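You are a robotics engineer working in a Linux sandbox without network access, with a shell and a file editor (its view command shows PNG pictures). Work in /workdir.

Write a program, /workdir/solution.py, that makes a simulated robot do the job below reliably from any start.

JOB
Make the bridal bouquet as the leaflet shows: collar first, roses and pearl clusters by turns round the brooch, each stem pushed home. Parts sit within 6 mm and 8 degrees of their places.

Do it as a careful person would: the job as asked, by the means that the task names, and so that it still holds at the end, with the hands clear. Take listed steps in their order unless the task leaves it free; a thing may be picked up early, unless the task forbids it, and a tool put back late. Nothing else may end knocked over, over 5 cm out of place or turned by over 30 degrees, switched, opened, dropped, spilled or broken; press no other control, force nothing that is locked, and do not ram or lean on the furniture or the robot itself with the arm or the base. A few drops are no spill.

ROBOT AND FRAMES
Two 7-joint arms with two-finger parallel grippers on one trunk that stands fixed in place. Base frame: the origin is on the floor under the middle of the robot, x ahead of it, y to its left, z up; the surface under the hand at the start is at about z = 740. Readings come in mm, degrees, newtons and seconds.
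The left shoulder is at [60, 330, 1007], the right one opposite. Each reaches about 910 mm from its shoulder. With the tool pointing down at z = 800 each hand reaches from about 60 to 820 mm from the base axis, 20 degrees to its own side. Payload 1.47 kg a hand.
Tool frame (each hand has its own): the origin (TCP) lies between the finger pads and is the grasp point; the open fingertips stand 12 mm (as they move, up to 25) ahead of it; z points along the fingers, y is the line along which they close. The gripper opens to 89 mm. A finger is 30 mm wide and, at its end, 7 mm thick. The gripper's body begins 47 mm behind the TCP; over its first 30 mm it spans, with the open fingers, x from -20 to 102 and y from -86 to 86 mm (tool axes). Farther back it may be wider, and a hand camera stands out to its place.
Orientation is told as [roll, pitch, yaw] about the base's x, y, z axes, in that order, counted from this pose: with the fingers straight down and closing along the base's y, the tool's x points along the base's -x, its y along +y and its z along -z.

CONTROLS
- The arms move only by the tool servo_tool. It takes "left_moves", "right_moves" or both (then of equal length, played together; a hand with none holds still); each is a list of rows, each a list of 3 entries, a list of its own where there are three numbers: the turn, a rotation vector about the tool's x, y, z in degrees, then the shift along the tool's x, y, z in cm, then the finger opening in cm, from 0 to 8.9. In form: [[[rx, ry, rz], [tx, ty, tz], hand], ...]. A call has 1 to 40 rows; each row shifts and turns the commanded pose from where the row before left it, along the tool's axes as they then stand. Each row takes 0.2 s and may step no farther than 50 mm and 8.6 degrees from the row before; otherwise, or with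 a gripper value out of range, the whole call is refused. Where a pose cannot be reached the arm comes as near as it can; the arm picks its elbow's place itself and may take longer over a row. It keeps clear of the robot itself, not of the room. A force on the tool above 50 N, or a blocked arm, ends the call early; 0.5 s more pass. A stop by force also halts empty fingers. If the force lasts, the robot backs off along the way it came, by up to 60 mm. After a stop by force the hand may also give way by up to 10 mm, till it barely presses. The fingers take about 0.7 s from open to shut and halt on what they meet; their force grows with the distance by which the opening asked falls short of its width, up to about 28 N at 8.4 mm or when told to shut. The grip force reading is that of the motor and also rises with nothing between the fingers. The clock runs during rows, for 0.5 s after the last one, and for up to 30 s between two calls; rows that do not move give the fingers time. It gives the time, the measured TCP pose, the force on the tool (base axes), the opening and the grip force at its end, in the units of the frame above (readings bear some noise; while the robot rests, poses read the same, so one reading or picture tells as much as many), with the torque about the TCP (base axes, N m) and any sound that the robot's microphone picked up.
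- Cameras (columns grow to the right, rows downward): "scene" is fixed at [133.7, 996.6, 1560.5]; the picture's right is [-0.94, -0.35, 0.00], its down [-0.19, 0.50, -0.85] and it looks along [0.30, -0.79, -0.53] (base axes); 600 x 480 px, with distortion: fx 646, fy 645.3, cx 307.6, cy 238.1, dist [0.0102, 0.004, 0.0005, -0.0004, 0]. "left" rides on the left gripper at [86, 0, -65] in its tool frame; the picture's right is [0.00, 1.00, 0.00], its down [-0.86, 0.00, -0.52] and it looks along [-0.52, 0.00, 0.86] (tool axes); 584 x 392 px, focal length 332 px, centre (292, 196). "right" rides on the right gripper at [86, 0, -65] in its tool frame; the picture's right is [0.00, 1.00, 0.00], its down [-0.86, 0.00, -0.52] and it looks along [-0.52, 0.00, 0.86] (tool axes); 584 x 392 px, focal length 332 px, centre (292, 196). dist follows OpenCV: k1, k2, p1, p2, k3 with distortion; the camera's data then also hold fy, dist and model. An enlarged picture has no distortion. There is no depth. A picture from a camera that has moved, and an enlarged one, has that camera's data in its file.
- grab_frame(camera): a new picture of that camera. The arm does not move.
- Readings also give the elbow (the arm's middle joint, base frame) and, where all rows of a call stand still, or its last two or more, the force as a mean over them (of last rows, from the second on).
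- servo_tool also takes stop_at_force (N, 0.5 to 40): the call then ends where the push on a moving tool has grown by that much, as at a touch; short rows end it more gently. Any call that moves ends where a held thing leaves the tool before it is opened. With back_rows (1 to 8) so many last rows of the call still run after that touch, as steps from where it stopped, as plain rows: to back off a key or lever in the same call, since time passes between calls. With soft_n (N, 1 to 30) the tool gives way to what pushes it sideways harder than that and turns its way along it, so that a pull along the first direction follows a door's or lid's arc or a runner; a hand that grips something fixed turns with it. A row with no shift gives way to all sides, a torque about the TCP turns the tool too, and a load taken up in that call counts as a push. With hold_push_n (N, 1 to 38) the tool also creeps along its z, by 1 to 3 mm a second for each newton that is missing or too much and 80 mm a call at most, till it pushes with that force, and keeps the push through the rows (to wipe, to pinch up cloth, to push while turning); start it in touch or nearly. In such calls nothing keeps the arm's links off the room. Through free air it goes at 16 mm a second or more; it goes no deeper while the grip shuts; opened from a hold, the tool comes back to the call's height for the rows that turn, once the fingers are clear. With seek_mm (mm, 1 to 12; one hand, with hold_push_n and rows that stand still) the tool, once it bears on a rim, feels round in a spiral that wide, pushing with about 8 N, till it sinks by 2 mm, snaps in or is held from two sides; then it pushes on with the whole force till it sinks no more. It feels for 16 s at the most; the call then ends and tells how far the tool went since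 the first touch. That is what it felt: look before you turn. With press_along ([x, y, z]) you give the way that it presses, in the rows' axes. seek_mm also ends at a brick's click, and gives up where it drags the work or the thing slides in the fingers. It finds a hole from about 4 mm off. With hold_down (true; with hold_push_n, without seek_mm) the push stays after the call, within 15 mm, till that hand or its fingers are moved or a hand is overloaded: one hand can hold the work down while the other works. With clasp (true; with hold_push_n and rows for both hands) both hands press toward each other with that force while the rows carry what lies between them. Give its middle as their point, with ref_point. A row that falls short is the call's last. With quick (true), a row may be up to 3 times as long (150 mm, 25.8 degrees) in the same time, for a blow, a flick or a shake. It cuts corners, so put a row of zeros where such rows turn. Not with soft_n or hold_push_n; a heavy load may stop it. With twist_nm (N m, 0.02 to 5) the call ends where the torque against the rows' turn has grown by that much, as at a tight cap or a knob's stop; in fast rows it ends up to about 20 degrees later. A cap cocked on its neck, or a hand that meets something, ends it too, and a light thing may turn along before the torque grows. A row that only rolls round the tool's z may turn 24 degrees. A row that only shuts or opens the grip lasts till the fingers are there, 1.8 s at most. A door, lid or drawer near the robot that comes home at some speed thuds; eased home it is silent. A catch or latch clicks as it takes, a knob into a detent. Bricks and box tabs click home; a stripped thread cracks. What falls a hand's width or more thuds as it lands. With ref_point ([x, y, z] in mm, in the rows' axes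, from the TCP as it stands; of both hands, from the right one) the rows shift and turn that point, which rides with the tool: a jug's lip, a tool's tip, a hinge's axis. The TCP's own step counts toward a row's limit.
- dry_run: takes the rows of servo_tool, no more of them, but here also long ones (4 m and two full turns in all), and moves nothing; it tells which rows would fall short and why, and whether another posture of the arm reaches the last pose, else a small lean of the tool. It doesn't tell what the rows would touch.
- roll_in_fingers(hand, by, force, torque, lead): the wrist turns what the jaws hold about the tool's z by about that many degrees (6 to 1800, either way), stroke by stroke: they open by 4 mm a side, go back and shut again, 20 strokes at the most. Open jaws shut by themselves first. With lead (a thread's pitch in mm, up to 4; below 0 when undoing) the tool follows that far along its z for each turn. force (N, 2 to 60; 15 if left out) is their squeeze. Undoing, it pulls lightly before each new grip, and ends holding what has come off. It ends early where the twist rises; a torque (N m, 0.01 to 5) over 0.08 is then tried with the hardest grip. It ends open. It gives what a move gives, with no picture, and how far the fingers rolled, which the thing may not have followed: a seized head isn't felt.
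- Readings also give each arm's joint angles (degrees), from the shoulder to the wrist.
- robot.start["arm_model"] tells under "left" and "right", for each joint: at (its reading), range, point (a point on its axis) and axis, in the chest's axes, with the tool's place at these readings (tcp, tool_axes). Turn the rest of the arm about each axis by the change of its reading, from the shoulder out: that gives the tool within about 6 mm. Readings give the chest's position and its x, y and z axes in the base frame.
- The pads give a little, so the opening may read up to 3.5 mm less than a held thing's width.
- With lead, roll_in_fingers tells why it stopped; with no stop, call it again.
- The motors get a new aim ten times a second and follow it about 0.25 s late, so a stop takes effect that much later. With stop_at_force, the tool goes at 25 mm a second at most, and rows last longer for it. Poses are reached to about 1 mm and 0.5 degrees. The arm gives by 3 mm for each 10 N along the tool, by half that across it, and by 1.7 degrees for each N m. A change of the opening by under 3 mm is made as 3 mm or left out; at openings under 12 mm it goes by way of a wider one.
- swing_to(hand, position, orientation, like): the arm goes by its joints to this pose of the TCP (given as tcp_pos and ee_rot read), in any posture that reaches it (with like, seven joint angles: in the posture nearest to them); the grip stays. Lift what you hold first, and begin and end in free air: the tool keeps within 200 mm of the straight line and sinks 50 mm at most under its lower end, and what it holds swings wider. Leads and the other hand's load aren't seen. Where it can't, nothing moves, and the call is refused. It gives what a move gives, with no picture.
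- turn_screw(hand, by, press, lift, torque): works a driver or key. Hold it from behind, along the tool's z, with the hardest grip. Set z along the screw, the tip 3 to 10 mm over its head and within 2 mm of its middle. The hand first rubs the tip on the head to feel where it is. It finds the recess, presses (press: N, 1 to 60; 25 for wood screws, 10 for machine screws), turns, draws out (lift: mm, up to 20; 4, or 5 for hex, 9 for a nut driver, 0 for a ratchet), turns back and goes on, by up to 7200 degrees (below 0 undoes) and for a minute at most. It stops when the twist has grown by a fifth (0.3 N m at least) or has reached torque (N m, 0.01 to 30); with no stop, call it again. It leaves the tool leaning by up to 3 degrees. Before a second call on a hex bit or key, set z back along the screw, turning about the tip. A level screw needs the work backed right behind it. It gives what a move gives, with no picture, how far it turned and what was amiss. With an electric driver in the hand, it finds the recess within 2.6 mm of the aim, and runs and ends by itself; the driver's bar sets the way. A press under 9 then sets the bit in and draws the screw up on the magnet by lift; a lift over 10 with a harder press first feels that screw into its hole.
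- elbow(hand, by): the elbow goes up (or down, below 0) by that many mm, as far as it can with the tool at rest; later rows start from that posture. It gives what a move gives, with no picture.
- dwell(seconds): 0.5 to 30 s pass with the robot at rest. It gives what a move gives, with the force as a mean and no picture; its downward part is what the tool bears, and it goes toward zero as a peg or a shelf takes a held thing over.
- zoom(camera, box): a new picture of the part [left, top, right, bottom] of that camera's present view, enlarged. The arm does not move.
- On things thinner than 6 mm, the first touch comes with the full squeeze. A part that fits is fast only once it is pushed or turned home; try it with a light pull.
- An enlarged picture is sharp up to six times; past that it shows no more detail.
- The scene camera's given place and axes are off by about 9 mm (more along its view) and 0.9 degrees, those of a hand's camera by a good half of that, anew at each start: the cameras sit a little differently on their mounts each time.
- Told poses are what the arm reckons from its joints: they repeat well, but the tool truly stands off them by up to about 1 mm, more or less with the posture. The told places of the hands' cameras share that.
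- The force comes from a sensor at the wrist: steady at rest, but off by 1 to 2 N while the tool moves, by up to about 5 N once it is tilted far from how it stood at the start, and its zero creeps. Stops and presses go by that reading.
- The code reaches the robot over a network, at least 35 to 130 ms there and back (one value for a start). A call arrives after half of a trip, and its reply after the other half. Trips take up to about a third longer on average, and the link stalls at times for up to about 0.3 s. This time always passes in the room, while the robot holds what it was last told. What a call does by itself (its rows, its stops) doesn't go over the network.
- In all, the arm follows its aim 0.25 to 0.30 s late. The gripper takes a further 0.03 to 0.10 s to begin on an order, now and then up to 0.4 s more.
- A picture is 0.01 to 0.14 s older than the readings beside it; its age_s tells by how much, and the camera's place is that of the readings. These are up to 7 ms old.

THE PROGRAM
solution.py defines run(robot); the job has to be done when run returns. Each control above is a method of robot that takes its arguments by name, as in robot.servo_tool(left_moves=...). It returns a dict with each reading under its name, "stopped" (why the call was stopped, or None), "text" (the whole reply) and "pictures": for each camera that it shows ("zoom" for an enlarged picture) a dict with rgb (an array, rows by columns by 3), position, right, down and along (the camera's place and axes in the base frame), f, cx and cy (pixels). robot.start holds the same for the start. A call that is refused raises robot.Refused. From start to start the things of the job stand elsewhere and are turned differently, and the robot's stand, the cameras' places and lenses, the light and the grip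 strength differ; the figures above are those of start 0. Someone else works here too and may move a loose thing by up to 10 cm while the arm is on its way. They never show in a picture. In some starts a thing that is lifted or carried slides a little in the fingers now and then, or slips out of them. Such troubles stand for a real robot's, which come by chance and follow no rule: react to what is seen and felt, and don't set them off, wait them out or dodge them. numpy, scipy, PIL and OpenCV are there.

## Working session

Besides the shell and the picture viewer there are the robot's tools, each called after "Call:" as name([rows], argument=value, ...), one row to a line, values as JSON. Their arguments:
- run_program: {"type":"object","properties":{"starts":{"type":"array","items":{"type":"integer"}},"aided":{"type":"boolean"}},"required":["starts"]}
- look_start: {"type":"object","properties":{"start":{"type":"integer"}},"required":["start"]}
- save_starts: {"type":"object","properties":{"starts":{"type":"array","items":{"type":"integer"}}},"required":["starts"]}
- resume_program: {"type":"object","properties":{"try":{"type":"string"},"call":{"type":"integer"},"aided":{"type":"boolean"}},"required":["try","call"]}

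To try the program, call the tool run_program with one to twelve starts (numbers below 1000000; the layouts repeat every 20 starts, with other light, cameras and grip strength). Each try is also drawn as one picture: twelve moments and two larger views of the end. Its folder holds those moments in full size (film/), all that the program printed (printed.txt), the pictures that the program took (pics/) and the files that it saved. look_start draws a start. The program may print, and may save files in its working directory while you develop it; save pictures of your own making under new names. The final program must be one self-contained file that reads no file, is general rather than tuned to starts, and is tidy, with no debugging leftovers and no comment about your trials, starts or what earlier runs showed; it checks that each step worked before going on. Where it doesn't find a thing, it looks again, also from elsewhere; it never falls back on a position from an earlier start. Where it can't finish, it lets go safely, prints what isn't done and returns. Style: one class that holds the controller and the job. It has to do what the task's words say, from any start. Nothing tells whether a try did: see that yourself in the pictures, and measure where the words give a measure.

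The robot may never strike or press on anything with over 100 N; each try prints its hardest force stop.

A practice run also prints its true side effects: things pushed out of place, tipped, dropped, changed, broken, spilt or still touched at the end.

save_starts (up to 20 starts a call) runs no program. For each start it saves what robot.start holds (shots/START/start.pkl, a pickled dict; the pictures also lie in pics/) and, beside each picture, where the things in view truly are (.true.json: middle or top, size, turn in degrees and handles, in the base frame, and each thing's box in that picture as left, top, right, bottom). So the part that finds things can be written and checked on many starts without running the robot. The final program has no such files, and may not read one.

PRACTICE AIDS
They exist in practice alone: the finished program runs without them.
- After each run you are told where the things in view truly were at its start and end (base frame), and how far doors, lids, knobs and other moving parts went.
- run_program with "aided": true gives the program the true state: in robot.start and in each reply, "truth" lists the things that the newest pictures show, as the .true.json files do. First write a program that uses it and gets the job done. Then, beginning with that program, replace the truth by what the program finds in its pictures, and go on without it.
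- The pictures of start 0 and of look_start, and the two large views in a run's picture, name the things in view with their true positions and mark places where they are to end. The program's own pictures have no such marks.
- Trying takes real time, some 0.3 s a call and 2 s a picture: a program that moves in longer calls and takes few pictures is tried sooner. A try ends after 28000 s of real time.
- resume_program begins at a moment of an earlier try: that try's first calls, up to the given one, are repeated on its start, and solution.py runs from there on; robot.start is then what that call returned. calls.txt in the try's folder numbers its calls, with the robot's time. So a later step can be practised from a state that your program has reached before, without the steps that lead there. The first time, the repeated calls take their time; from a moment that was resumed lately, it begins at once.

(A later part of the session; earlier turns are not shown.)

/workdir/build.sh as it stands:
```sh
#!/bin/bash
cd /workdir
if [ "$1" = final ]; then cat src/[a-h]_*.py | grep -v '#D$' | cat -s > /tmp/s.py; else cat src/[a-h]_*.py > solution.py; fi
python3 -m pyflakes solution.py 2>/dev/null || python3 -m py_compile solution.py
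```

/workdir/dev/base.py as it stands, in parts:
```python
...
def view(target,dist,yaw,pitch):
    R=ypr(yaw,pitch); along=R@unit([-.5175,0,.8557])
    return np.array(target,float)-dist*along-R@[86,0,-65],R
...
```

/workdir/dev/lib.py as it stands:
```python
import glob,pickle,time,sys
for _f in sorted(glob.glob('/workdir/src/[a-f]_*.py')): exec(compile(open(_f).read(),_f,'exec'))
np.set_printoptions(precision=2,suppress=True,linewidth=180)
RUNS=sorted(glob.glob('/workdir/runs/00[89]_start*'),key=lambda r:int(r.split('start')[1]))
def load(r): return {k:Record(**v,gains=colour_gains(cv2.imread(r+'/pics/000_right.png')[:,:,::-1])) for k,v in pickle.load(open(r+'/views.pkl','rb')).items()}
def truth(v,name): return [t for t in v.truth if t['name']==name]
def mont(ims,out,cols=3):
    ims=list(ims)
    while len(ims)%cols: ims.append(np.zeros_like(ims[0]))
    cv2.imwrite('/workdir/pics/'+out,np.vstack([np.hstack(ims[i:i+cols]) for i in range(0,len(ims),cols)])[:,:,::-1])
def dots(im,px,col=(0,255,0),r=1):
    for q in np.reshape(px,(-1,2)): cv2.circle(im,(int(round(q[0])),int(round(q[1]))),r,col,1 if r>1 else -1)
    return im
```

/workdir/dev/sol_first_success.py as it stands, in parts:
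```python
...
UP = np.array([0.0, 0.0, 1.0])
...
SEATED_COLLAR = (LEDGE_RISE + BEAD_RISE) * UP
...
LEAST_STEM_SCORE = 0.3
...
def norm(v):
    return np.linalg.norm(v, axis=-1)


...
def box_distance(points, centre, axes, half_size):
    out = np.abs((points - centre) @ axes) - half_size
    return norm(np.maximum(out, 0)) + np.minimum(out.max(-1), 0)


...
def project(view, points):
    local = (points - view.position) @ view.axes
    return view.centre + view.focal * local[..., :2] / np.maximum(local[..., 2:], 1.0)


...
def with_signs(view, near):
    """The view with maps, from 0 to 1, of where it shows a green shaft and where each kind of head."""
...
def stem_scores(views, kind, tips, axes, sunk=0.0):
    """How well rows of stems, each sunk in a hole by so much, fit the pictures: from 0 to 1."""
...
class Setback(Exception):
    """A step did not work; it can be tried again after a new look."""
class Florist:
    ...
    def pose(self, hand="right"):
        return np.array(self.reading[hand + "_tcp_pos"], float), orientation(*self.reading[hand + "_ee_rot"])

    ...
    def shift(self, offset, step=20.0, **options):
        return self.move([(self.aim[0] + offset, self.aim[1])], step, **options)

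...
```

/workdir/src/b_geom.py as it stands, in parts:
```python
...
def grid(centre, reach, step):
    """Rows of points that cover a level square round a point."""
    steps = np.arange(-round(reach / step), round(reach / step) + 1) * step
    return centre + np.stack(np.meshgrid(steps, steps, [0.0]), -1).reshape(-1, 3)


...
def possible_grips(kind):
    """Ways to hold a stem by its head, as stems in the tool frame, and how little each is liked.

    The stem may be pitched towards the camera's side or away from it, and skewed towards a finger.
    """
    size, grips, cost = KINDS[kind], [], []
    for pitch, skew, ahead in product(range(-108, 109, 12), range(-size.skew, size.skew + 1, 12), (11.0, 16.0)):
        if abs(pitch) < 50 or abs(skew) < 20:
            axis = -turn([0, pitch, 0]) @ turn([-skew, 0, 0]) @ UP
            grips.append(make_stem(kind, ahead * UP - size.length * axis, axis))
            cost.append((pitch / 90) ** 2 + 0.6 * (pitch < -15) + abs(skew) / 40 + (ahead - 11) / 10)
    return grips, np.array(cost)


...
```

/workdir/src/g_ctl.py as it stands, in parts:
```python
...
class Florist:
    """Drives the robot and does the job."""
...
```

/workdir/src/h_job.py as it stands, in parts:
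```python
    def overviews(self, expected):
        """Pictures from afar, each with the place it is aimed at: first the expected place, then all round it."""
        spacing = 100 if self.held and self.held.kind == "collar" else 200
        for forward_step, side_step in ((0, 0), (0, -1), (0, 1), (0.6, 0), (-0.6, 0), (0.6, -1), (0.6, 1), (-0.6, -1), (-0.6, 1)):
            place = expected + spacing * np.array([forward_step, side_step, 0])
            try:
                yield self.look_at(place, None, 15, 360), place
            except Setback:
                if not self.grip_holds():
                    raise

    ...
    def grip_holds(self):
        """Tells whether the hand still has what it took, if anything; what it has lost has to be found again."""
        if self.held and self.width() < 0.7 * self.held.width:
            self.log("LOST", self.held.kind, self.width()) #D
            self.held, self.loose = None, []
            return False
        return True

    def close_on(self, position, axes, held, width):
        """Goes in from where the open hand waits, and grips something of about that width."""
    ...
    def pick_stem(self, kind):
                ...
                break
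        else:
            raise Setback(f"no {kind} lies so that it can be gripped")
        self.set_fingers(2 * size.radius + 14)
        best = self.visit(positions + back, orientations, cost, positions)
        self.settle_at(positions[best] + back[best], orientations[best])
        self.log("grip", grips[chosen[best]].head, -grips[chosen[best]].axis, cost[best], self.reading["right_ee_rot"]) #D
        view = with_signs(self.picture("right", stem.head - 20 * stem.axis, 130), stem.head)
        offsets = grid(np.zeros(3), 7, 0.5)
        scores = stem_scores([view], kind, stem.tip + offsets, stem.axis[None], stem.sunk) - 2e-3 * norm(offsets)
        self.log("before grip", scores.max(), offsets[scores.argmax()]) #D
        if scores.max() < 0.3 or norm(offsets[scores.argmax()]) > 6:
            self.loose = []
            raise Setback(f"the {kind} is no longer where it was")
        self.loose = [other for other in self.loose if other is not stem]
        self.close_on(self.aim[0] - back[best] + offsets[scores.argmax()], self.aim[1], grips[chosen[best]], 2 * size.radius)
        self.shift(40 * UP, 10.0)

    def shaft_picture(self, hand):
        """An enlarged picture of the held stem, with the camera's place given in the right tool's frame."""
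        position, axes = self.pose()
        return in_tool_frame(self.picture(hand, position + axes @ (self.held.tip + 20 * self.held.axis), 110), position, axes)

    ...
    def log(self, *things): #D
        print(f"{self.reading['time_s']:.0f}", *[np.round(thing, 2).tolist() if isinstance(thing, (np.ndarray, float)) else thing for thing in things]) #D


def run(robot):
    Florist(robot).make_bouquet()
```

View /workdir/pics/m.png

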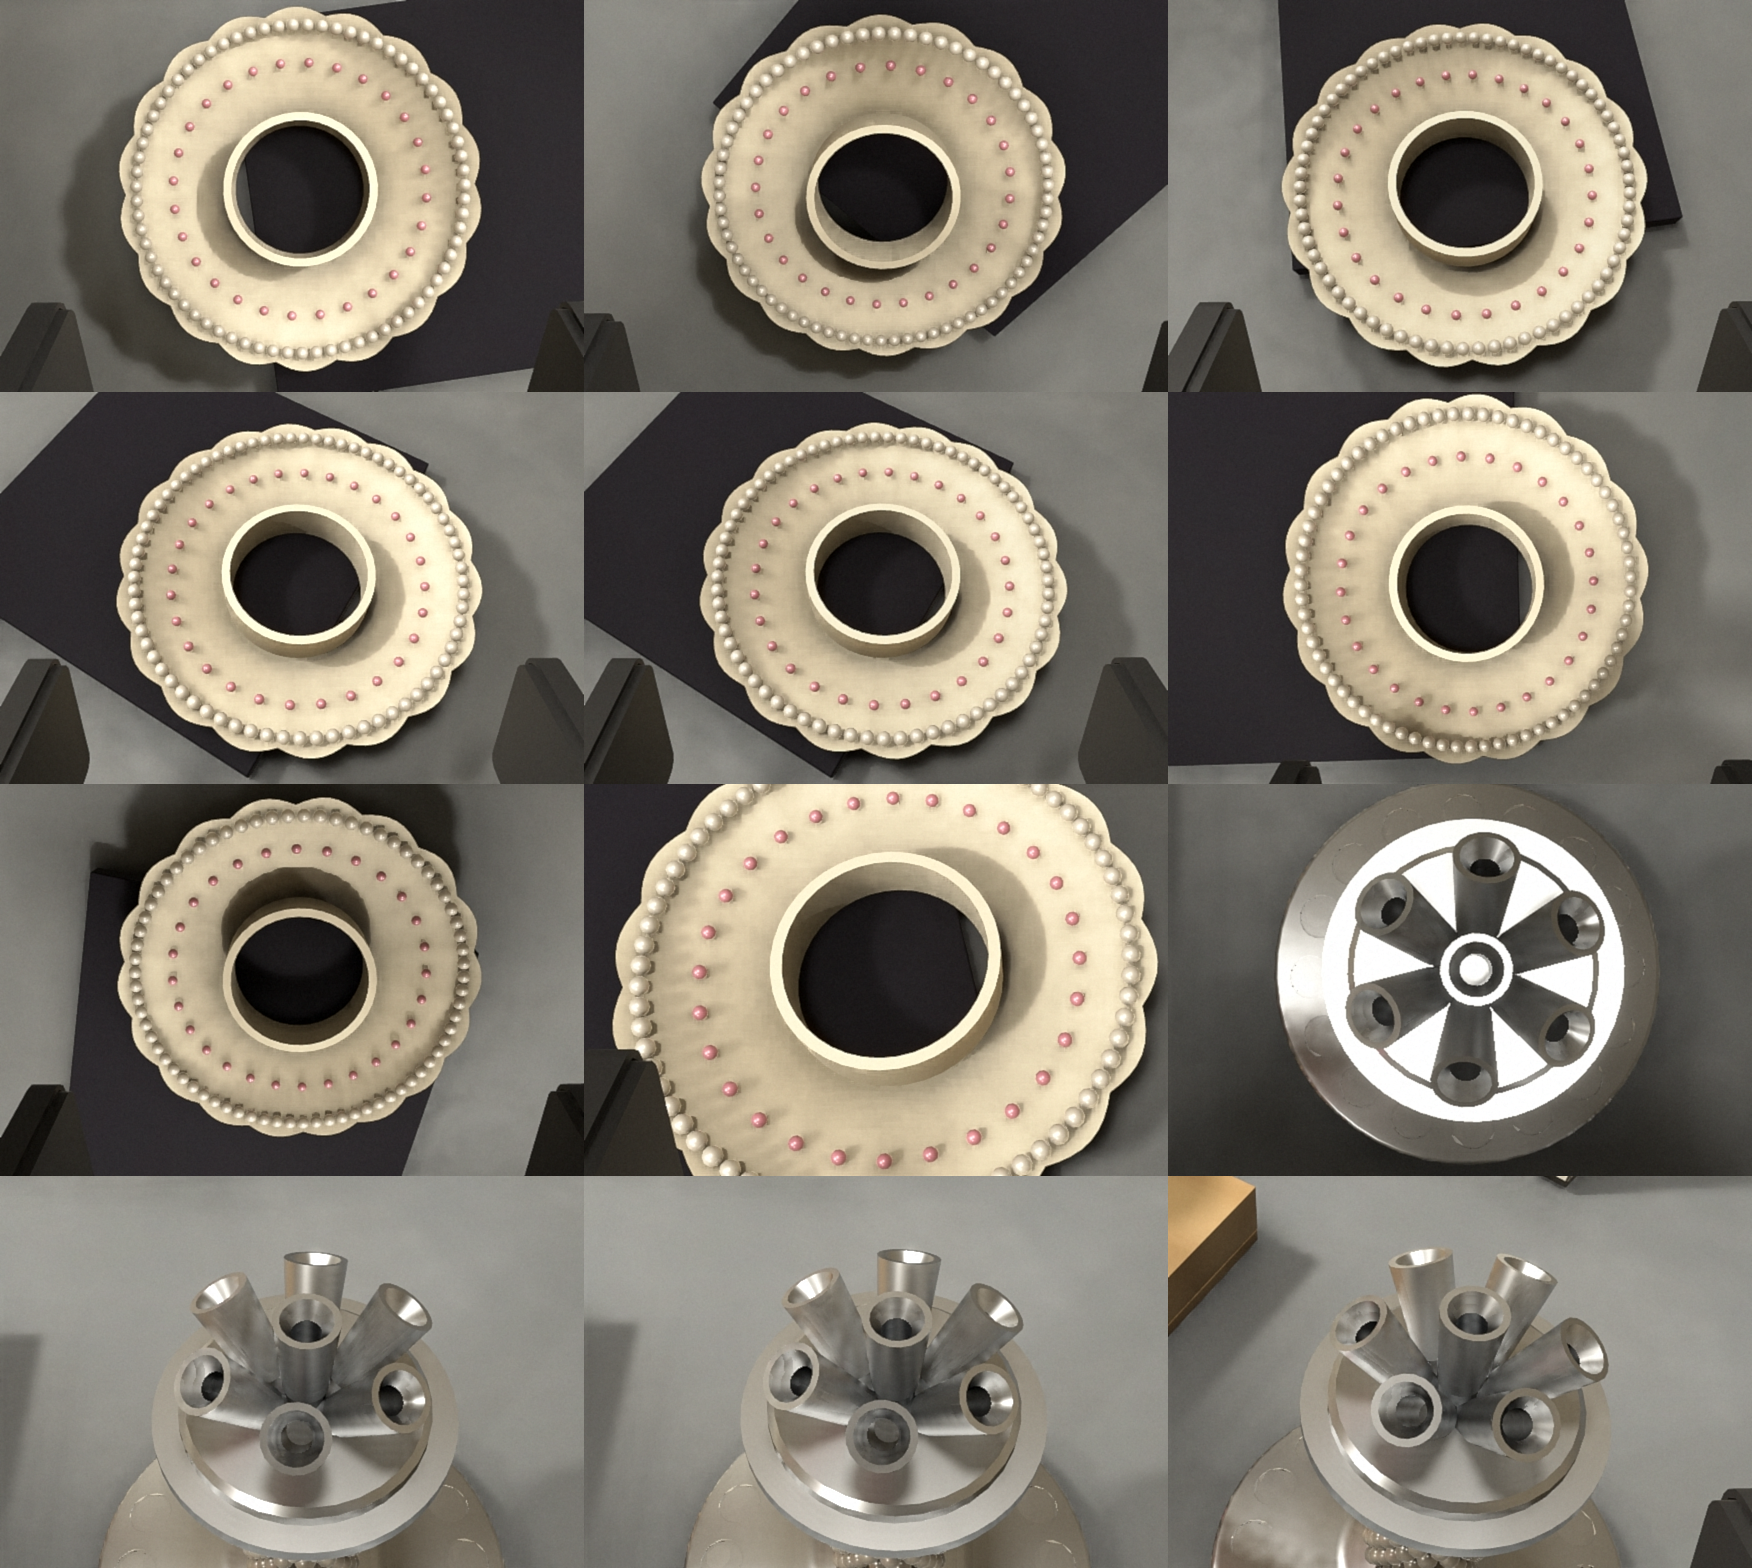

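```bash
cd /workdir && ls runs/001* runs/002* | head -40; python3 - <<'E'
import cv2,glob,numpy as np
fs=sorted(glob.glob('runs/00[12]*/pics/*_zoom.png'))
print(fs)
if fs:
    ims=[cv2.resize(cv2.imread(f),(584,392)) for f in fs[:6]]
    while len(ims)<6: ims.append(ims[0]*0)
    cv2.imwrite('pics/m.png',np.vstack([np.hstack(ims[i:i+3]) for i in range(0,6,3)]))
E
```

```text
runs/002_start4:
c_obl.pkl
c_obl.png
c_obl_z.pkl
c_obl_z.png
c_top.pkl
c_top.png
c_top_z.pkl
c_top_z.png
calls.txt
film
film.png
h_side.pkl
h_side.png
h_side_z.pkl
h_side_z.png
h_top.pkl
h_top.png
h_top_z.pkl
h_top_z.png
leaf_12.pkl
leaf_12.png
leaf_34.pkl
leaf_34.png
leaf_all.pkl
leaf_all.png
leaf_mid.pkl
leaf_mid.png
leaf_top.pkl
leaf_top.png
pics
printed.txt
s_side.pkl
s_side.png
s_side_z.pkl
s_side_z.png
solution.py
['runs/002_start4/pics/001_zoom.png', 'runs/002_start4/pics/002_zoom.png', 'runs/002_start4/pics/003_zoom.png', 'runs/002_start4/pics/004_zoom.png', 'runs/002_start4/pics/005_zoom.png', 'runs/002_start4/pics/008_zoom.png', 'runs/002_start4/pics/013_zoom.png', 'runs/002_start4/pics/016_zoom.png', 'runs/002_start4/pics/022_zoom.png', 'runs/002_start4/pics/027_zoom.png']ls: cannot access 'runs/001*': No such file or directory
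```

View /workdir/pics/m.png

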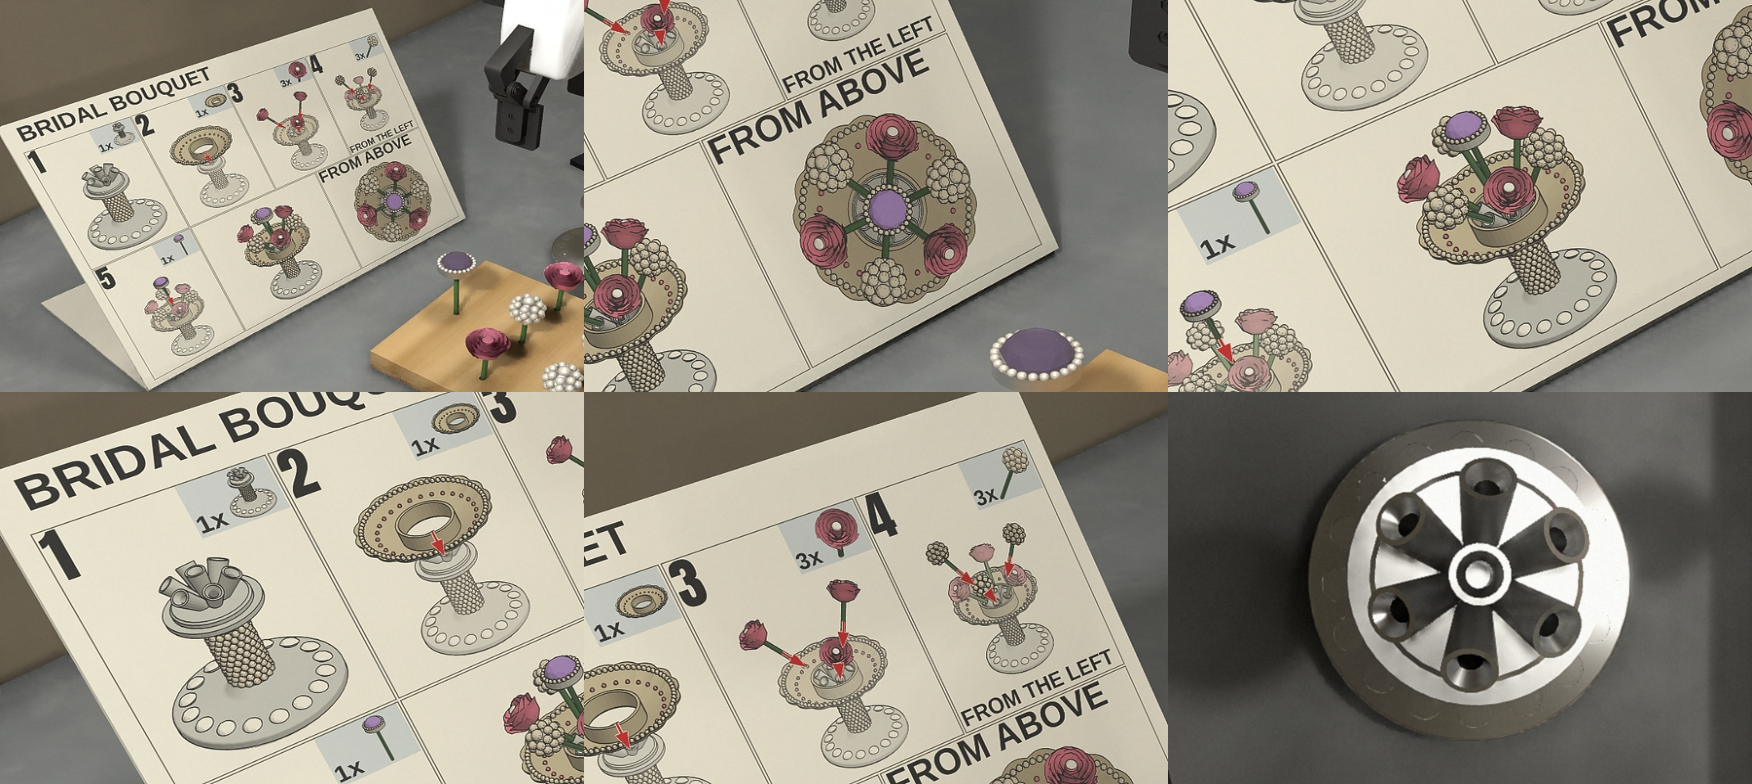

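```bash
cd /workdir && cat >> dev/lib.py <<'E'
def dump(run,by=None):
    d=pickle.load(open(glob.glob('/workdir/runs/'+run+'/dump.pkl')[0],'rb'))
    return [x for x in d if by is None or by in x.by]
E
cat > dev/t11.py <<'E'
exec(open('/workdir/dev/lib.py').read())
ims=[]
for r in ('014_start12','014_start4'):
    for x in [x for x in dump(r) if x.by[-1]=='pick_stem'][-3:]:
        v=x.view; im=v.rgb.copy()
        stem=min(x.loose,key=lambda s:norm(s.head-x.pose[0]))
        w=with_signs(v,stem.head)
        dots(im,project(v,np.linspace(stem.tip+20*UP,stem.head,12)))
        m=np.dstack([w.heads[stem.kind],w.shaft,w.heads[stem.kind]])
        ims+= [im,dots((m*255).astype(np.uint8).copy(),project(v,stem.head),(255,0,0),3)]
mont([cv2.resize(i,(438,294)) for i in ims],'m.png',4)
E
python3 dev/t11.py
```

```text
(no output)
```

View /workdir/pics/m.png

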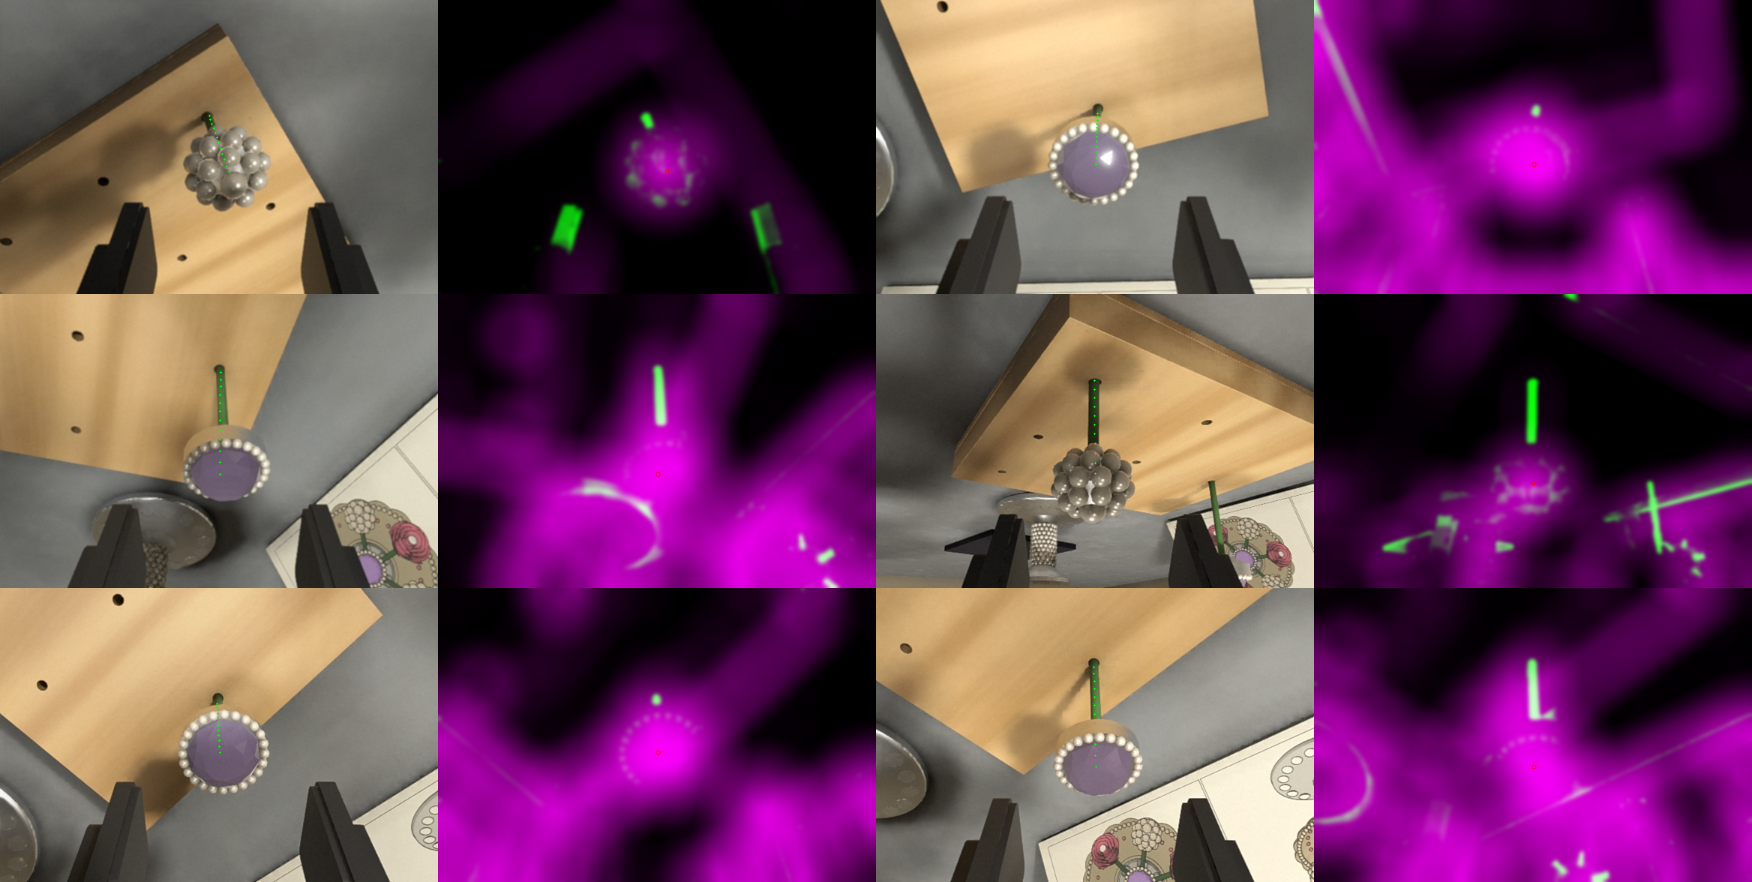

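```bash
cd /workdir && python3 - <<'E'
p='src/h_job.py'; s=open(p).read()
a=s.index('        offsets = grid(np.zeros(3), 7, 0.5)'); b=s.index('    def shaft_picture')
s=s[:a]+'''        offsets = grid(np.zeros(3), 3, 0.5)
        scores = stem_scores([view], kind, stem.tip + offsets, stem.axis[None], stem.sunk) - 0.02 * norm(offsets)
        self.log("before grip", scores.max(), offsets[scores.argmax()]) #D
        # Unless the grip succeeds, all the loose stems have to be looked for again.
        others, self.loose = [other for other in self.loose if other is not stem], []
        if scores.max() < LEAST_STEM_SCORE:
            raise Setback(f"the {kind} is no longer where it was")
        self.close_on(self.aim[0] - back[best] + offsets[scores.argmax()], self.aim[1], grips[chosen[best]], 2 * size.radius)
        self.loose = others
        self.shift(40 * UP, 10.0)

'''+s[b:]
s=s.replace('''        print(f"{self.reading['time_s']:.0f}", *[np.round(thing, 2).tolist() if isinstance(thing, (np.ndarray, float)) else thing for thing in things]) #D''',
'''        print(f"{self.reading['time_s']:.0f}", *[np.round(thing, 2).tolist() if isinstance(thing, (np.ndarray, float)) else thing for thing in things], file=open("log.txt", "a")) #D''')
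s=s.replace('''                self.grip_holds()
        if self.held:''','''                self.log("SETBACK", part, setback) #D
                self.grip_holds()
        if self.held:''')
open(p,'w').write(s)
p='src/b_geom.py'; s=open(p).read()
s=s.replace("(pitch / 90) ** 2 + 0.6 * (pitch < -15)","((pitch - 12) / 90) ** 2 + 0.3 * min(-pitch / 12, 2) * (pitch < 0)")
open(p,'w').write(s)
E
./build.sh; ls runs/014_start4
```

```text
calls.txt
dump.pkl
film
film.png
pics
printed.txt
solution.py
```

Call:
run_program(starts=[0,7,14,15,16])

```text
start 0: the program ran to its end; ended at 176 s after 138 calls; force stops 0; side effects: none; picture: runs/015_start0/film.png
truly, at the start (base frame, mm): bouquet holder middle [565.0, -83.0, 799.0], turned -168.0 degrees; pearl collar middle [513.0, -366.0, 761.0], turned 55.0 degrees; satin rose middle [494.0, 230.0, 788.0], turned -90.0 degrees; pearl cluster middle [419.0, 165.0, 791.0], turned -90.0 degrees; satin rose middle [533.0, 64.0, 766.0], turned -42.0 degrees; pearl cluster middle [494.0, 166.0, 791.0], turned -90.0 degrees; satin rose middle [419.0, 99.0, 788.0], turned -90.0 degrees; pearl cluster middle [419.0, 231.0, 791.0], turned -90.0 degrees; diamond brooch middle [572.0, 164.0, 797.0], turned -90.0 degrees; stem stand middle [495.0, 165.0, 753.0], turned -90.0 degrees; collar stand middle [568.0, -367.0, 745.0], turned -110.0 degrees; bouquet leaflet middle [778.0, 141.0, 873.0], turned -98.0 degrees
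truly, at the end (base frame, mm): bouquet holder middle [565.0, -83.0, 799.0], turned -168.0 degrees; pearl collar middle [566.0, -82.0, 839.0], turned 100.0 degrees; satin rose middle [555.0, -116.0, 867.0], turned 75.0 degrees; pearl cluster middle [419.0, 165.0, 791.0], turned -90.0 degrees; satin rose middle [533.0, 64.0, 766.0], turned -42.0 degrees; pearl cluster middle [494.0, 166.0, 791.0], turned -90.0 degrees; satin rose middle [542.0, -57.0, 867.0], turned 172.0 degrees; pearl cluster middle [419.0, 231.0, 791.0], turned -90.0 degrees; diamond brooch middle [572.0, 164.0, 797.0], turned -90.0 degrees; collar stand middle [568.0, -367.0, 745.0], turned -110.0 degrees; stem stand middle [495.0, 165.0, 753.0], turned -90.0 degrees; bouquet leaflet middle [778.0, 141.0, 873.0], turned -98.0 degrees
Setback with the rose: no rose lies so that it can be gripped.
Setback with the rose: no rose lies so that it can be gripped.
Setback with the rose: no rose lies so that it can be gripped.
Setback with the rose: no rose lies so that it can be gripped.
Setback with the rose: no rose lies so that it can be gripped.
Setback with the rose: no rose lies so that it can be gripped.
Setback with the rose: no rose lies so that it can be gripped.
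Setback with the rose: no rose lies so that it can be gripped.
Not done: rose, pearl cluster, pearl cluster, pearl cluster, brooch.

start 7: the program ran to its end; ended at 179 s after 140 calls; force stops 0; side effects: none; picture: runs/015_start7/film.png
truly, at the start (base frame, mm): bouquet holder middle [490.0, -205.0, 799.0], turned 88.0 degrees; pearl collar middle [460.0, -385.0, 761.0], turned 174.0 degrees; satin rose middle [494.0, 130.0, 788.0], turned -90.0 degrees; pearl cluster middle [421.0, 64.0, 791.0], turned -90.0 degrees; satin rose middle [494.0, 0.0, 788.0], turned -90.0 degrees; pearl cluster middle [494.0, 66.0, 791.0], turned -90.0 degrees; satin rose middle [444.0, -35.0, 767.0], turned -3.0 degrees; pearl cluster middle [419.0, 131.0, 791.0], turned -90.0 degrees; diamond brooch middle [572.0, 64.0, 797.0], turned -90.0 degrees; stem stand middle [495.0, 65.0, 753.0], turned -90.0 degrees; collar stand middle [471.0, -413.0, 745.0], turned -106.0 degrees; bouquet leaflet middle [827.0, 135.0, 873.0], turned -102.0 degrees
truly, at the end (base frame, mm): bouquet holder middle [490.0, -205.0, 799.0], turned 88.0 degrees; pearl collar middle [491.0, -204.0, 839.0], turned -141.0 degrees; satin rose middle [461.0, -187.0, 868.0], turned -12.0 degrees; pearl cluster middle [421.0, 64.0, 791.0], turned -90.0 degrees; satin rose middle [490.0, -239.0, 868.0], turned 72.0 degrees; pearl cluster middle [494.0, 66.0, 791.0], turned -90.0 degrees; satin rose middle [444.0, -35.0, 767.0], turned -3.0 degrees; pearl cluster middle [419.0, 131.0, 791.0], turned -90.0 degrees; diamond brooch middle [572.0, 64.0, 797.0], turned -90.0 degrees; collar stand middle [471.0, -413.0, 745.0], turned -106.0 degrees; stem stand middle [495.0,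 65.0, 753.0], turned -90.0 degrees
Setback with the rose: no rose lies so that it can be gripped.
Setback with the rose: no rose lies so that it can be gripped.
Setback with the rose: no rose lies so that it can be gripped.
Setback with the rose: no rose lies so that it can be gripped.
Setback with the rose: no rose lies so that it can be gripped.
Setback with the rose: no rose lies so that it can be gripped.
Setback with the rose: no rose lies so that it can be gripped.
Setback with the rose: no rose lies so that it can be gripped.
Not done: rose, pearl cluster, pearl cluster, pearl cluster, brooch.

start 14: the program ran to its end; ended at 192 s after 144 calls; force stops 0; side effects: none; picture: runs/015_start14/film.png
truly, at the start (base frame, mm): bouquet holder middle [531.0, -232.0, 799.0], turned 28.0 degrees; pearl collar middle [407.0, -495.0, 761.0], turned -176.0 degrees; satin rose middle [444.0, 80.0, 788.0], turned -90.0 degrees; pearl cluster middle [369.0, 16.0, 791.0], turned -90.0 degrees; satin rose middle [477.0, -88.0, 765.0], turned 63.0 degrees; pearl cluster middle [444.0, 15.0, 791.0], turned -90.0 degrees; satin rose middle [369.0, -51.0, 788.0], turned -90.0 degrees; pearl cluster middle [369.0, 81.0, 791.0], turned -90.0 degrees; diamond brooch middle [522.0, 14.0, 797.0], turned -90.0 degrees; collar stand middle [445.0, -438.0, 745.0], turned -119.0 degrees; stem stand middle [445.0, 15.0, 753.0], turned -90.0 degrees
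truly, at the end (base frame, mm): bouquet holder middle [531.0, -231.0, 799.0], turned 28.0 degrees; pearl collar middle [532.0, -232.0, 839.0], turned -146.0 degrees; satin rose middle [502.0, -214.0, 868.0], turned -15.0 degrees; pearl cluster middle [369.0, 16.0, 791.0], turned -90.0 degrees; satin rose middle [477.0, -88.0, 765.0], turned 63.0 degrees; pearl cluster middle [444.0, 16.0, 791.0], turned -90.0 degrees; satin rose middle [530.0, -266.0, 868.0], turned 69.0 degrees; pearl cluster middle [369.0, 81.0, 791.0], turned -90.0 degrees; diamond brooch middle [522.0, 14.0, 797.0], turned -90.0 degrees; collar stand middle [445.0, -438.0, 745.0], turned -119.0 degrees; stem stand middle [445.0, 15.0, 753.0], turned -90.0 degrees; bouquet leaflet middle [785.0, 54.0, 873.0], turned -110.0 degrees
Setback with the rose: no rose lies so that it can be gripped.
Setback with the rose: no rose lies so that it can be gripped.
Setback with the rose: no rose lies so that it can be gripped.
Setback with the rose: no rose lies so that it can be gripped.
Setback with the rose: no rose lies so that it can be gripped.
Setback with the rose: no rose lies so that it can be gripped.
Setback with the rose: no rose lies so that it can be gripped.
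Setback with the rose: no rose lies so that it can be gripped.
Not done: rose, pearl cluster, pearl cluster, pearl cluster, brooch.

start 15: the program ran to its end; ended at 209 s after 158 calls; force stops 0; side effects: none; picture: runs/015_start15/film.png
truly, at the start (base frame, mm): bouquet holder middle [476.0, -131.0, 799.0], turned -56.0 degrees; pearl collar middle [361.0, -371.0, 761.0], turned -180.0 degrees; satin rose middle [394.0, 230.0, 788.0], turned -90.0 degrees; pearl cluster middle [319.0, 164.0, 791.0], turned -90.0 degrees; satin rose middle [420.0, 42.0, 751.0], turned -54.0 degrees; pearl cluster middle [394.0, 166.0, 791.0], turned -90.0 degrees; satin rose middle [319.0, 99.0, 788.0], turned -90.0 degrees; pearl cluster middle [319.0, 231.0, 791.0], turned -90.0 degrees; diamond brooch middle [472.0, 164.0, 797.0], turned -90.0 degrees; stem stand middle [395.0, 165.0, 753.0], turned -90.0 degrees; bouquet leaflet middle [727.0, 115.0, 873.0], turned -77.0 degrees; collar stand middle [362.0, -327.0, 745.0], turned -90.0 degrees
truly, at the end (base frame, mm): bouquet holder middle [476.0, -131.0, 799.0], turned -56.0 degrees; pearl collar middle [476.0, -131.0, 839.0], turned -150.0 degrees; satin rose middle [460.0, -162.0, 867.0], turned 170.0 degrees; pearl cluster middle [319.0, 164.0, 791.0], turned -90.0 degrees; satin rose middle [420.0, 42.0, 751.0], turned -54.0 degrees; pearl cluster middle [394.0, 166.0, 791.0], turned -90.0 degrees; satin rose middle [456.0, -102.0, 867.0], turned -40.0 degrees; pearl cluster middle [319.0, 231.0, 791.0], turned -90.0 degrees; diamond brooch middle [472.0, 164.0, 797.0], turned -90.0 degrees; collar stand middle [362.0, -327.0, 745.0], turned -90.0 degrees; stem stand middle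 [395.0, 165.0, 753.0], turned -90.0 degrees; bouquet leaflet middle [727.0, 115.0, 873.0], turned -77.0 degrees
Setback with the rose: the rose slid in the fingers.
Setback with the rose: no rose lies so that it can be gripped.
Setback with the rose: no rose lies so that it can be gripped.
Setback with the rose: no rose lies so that it can be gripped.
Setback with the rose: no rose lies so that it can be gripped.
Setback with the rose: no rose lies so that it can be gripped.
Setback with the rose: no rose lies so that it can be gripped.
Setback with the rose: no rose lies so that it can be gripped.
Setback with the rose: no rose lies so that it can be gripped.
Not done: rose, pearl cluster, pearl cluster, pearl cluster, brooch.

start 16: the program ran to its end; ended at 449 s after 371 calls; force stops 0; side effects: none; picture: runs/015_start16/film.png
truly, at the start (base frame, mm): bouquet holder middle [570.0, -154.0, 799.0], turned 88.0 degrees; pearl collar middle [590.0, -512.0, 758.0], turned -5.0 degrees; satin rose middle [543.0, 138.0, 788.0], turned -88.0 degrees; pearl cluster middle [470.0, 71.0, 791.0], turned -88.0 degrees; satin rose middle [547.0, 9.0, 788.0], turned -88.0 degrees; pearl cluster middle [545.0, 74.0, 791.0], turned -88.0 degrees; satin rose middle [457.0, -88.0, 751.0], turned -99.0 degrees; pearl cluster middle [468.0, 137.0, 791.0], turned -88.0 degrees; diamond brooch middle [623.0, 76.0, 797.0], turned -88.0 degrees; collar stand middle [574.0, -419.0, 745.0], turned -78.0 degrees; stem stand middle [546.0, 74.0, 753.0], turned -88.0 degrees
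truly, at the end (base frame, mm): bouquet holder middle [570.0, -154.0, 799.0], turned 88.0 degrees; pearl collar middle [569.0, -154.0, 839.0], turned 54.0 degrees; satin rose middle [601.0, -138.0, 867.0], turned -52.0 degrees; pearl cluster middle [571.0, -117.0, 870.0], turned -40.0 degrees; satin rose middle [540.0, -136.0, 867.0], turned -28.0 degrees; pearl cluster middle [602.0, -173.0, 870.0], turned -26.0 degrees; satin rose middle [568.0, -189.0, 867.0], turned 127.0 degrees; pearl cluster middle [537.0, -172.0, 870.0], turned -104.0 degrees; diamond brooch middle [573.0, -154.0, 889.0], turned -73.0 degrees; stem stand middle [546.0, 74.0, 753.0], turned -88.0 degrees; collar stand middle [574.0, -419.0, 745.0], turned -78.0 degrees; bouquet leaflet middle [906.0, 79.0, 873.0], turned -86.0 degrees
Setback with the rose: the views of the held rose do not agree.
The bouquet is made.
```

```bash
cd /workdir && cat > dev/mock.py <<'E'
exec(open('/workdir/dev/lib.py').read())
exec(compile(open('/workdir/src/g_ctl.py').read()+open('/workdir/src/h_job.py').read(),'ctl','exec'))
def mock(run,x):
    n=int(run.split('start')[1])%20
    st=pickle.load(open(f'/workdir/shots/{n}/start.pkl','rb'))
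    F=Florist(Record(start=st))
    F.reading=dict(st); F.reading['left_joint angles']=[-42.0, 6.0, 0.0, 100.0, 42.0, 116.0, 50.0]
    F.holder,F.stand,F.loose,F.placed,F.held=x.holder,x.stand,list(x.loose),dict(x.placed),x.held
    F.collar_on=True; F.collar=np.append(x.holder.centre+SEATED_COLLAR,[0,0,0])
    F.log=lambda *a: print(*a)
    return F
E
cat > dev/t12.py <<'E'
exec(open('/workdir/dev/mock.py').read())
ims=[]
for n in (0,7,14,15,16):
    r=f'015_start{n}'
    D=dump(r)
    x=[x for x in D if x.by[-1]=='pick_stem'][0]
    F=mock(r,x)
    st=[s for s in F.loose if not s.sunk][0]
    print(n,st.head,st.axis,st.tip,'stand',F.stand.centre,F.stand.half_size,F.stand.axes[:2,0],'head-stand',box_distance(st.head,F.stand.centre,F.stand.axes,F.stand.half_size))
    for y in [y for y in D if 'stems_around' in y.by][:3]:
        im=y.view.rgb.copy(); dots(im,project(y.view,np.linspace(st.tip,st.head,12)),(255,0,0))
        c=F.stand.centre+np.array([[1,1,1],[1,-1,1],[-1,-1,1],[-1,1,1]])*F.stand.half_size@F.stand.axes.T
        cv2.polylines(im,[project(y.view,c).round().astype(np.int32)],True,(0,0,255),1)
        p=np.clip(project(y.view,st.head).astype(int),[130,100],[454,292]); ims.append(cv2.resize(im[p[1]-100:p[1]+100,p[0]-130:p[0]+130],None,fx=1.3,fy=1.3))
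mont([ims[3*j+i] for i in range(3) for j in range(5)],'m.png',5)
E
python3 dev/t12.py
```

```text
0 [510.44  44.83 763.49] [-0.74 -0.65 -0.17] [564.8   92.02 775.6 ] stand [496. 164. 753.] [ 96. 106.  13.] [0. 1.] head-stand 23.171971619427723
7 [443.95 -67.7  757.59] [-0.04 -0.96 -0.26] [446.65   2.65 776.87] stand [493.  65. 753.] [ 97. 107.  13.] [0. 1.] head-stand 35.70333205214882
14 [ 504.65 -104.23  759.88] [ 0.87 -0.46 -0.2 ] [441.3  -70.89 774.19] stand [446.  16. 753.] [ 97. 108.  13.] [0. 1.] head-stand 23.230791473123745
15 [389.13  44.35 756.91] [-0.97  0.09  0.22] [460.03  37.86 740.77] stand [394. 164. 753.] [106.  96.  13.] [1. 0.] head-stand 23.646679083254185
16 [476.47 -68.7  763.46] [0.79 0.53 0.31] [ 418.85 -107.42  740.86] stand [545.88  74.45 753.  ] [106.78  97.17  13.  ] [1.   0.02] head-stand 44.424633741160676
```

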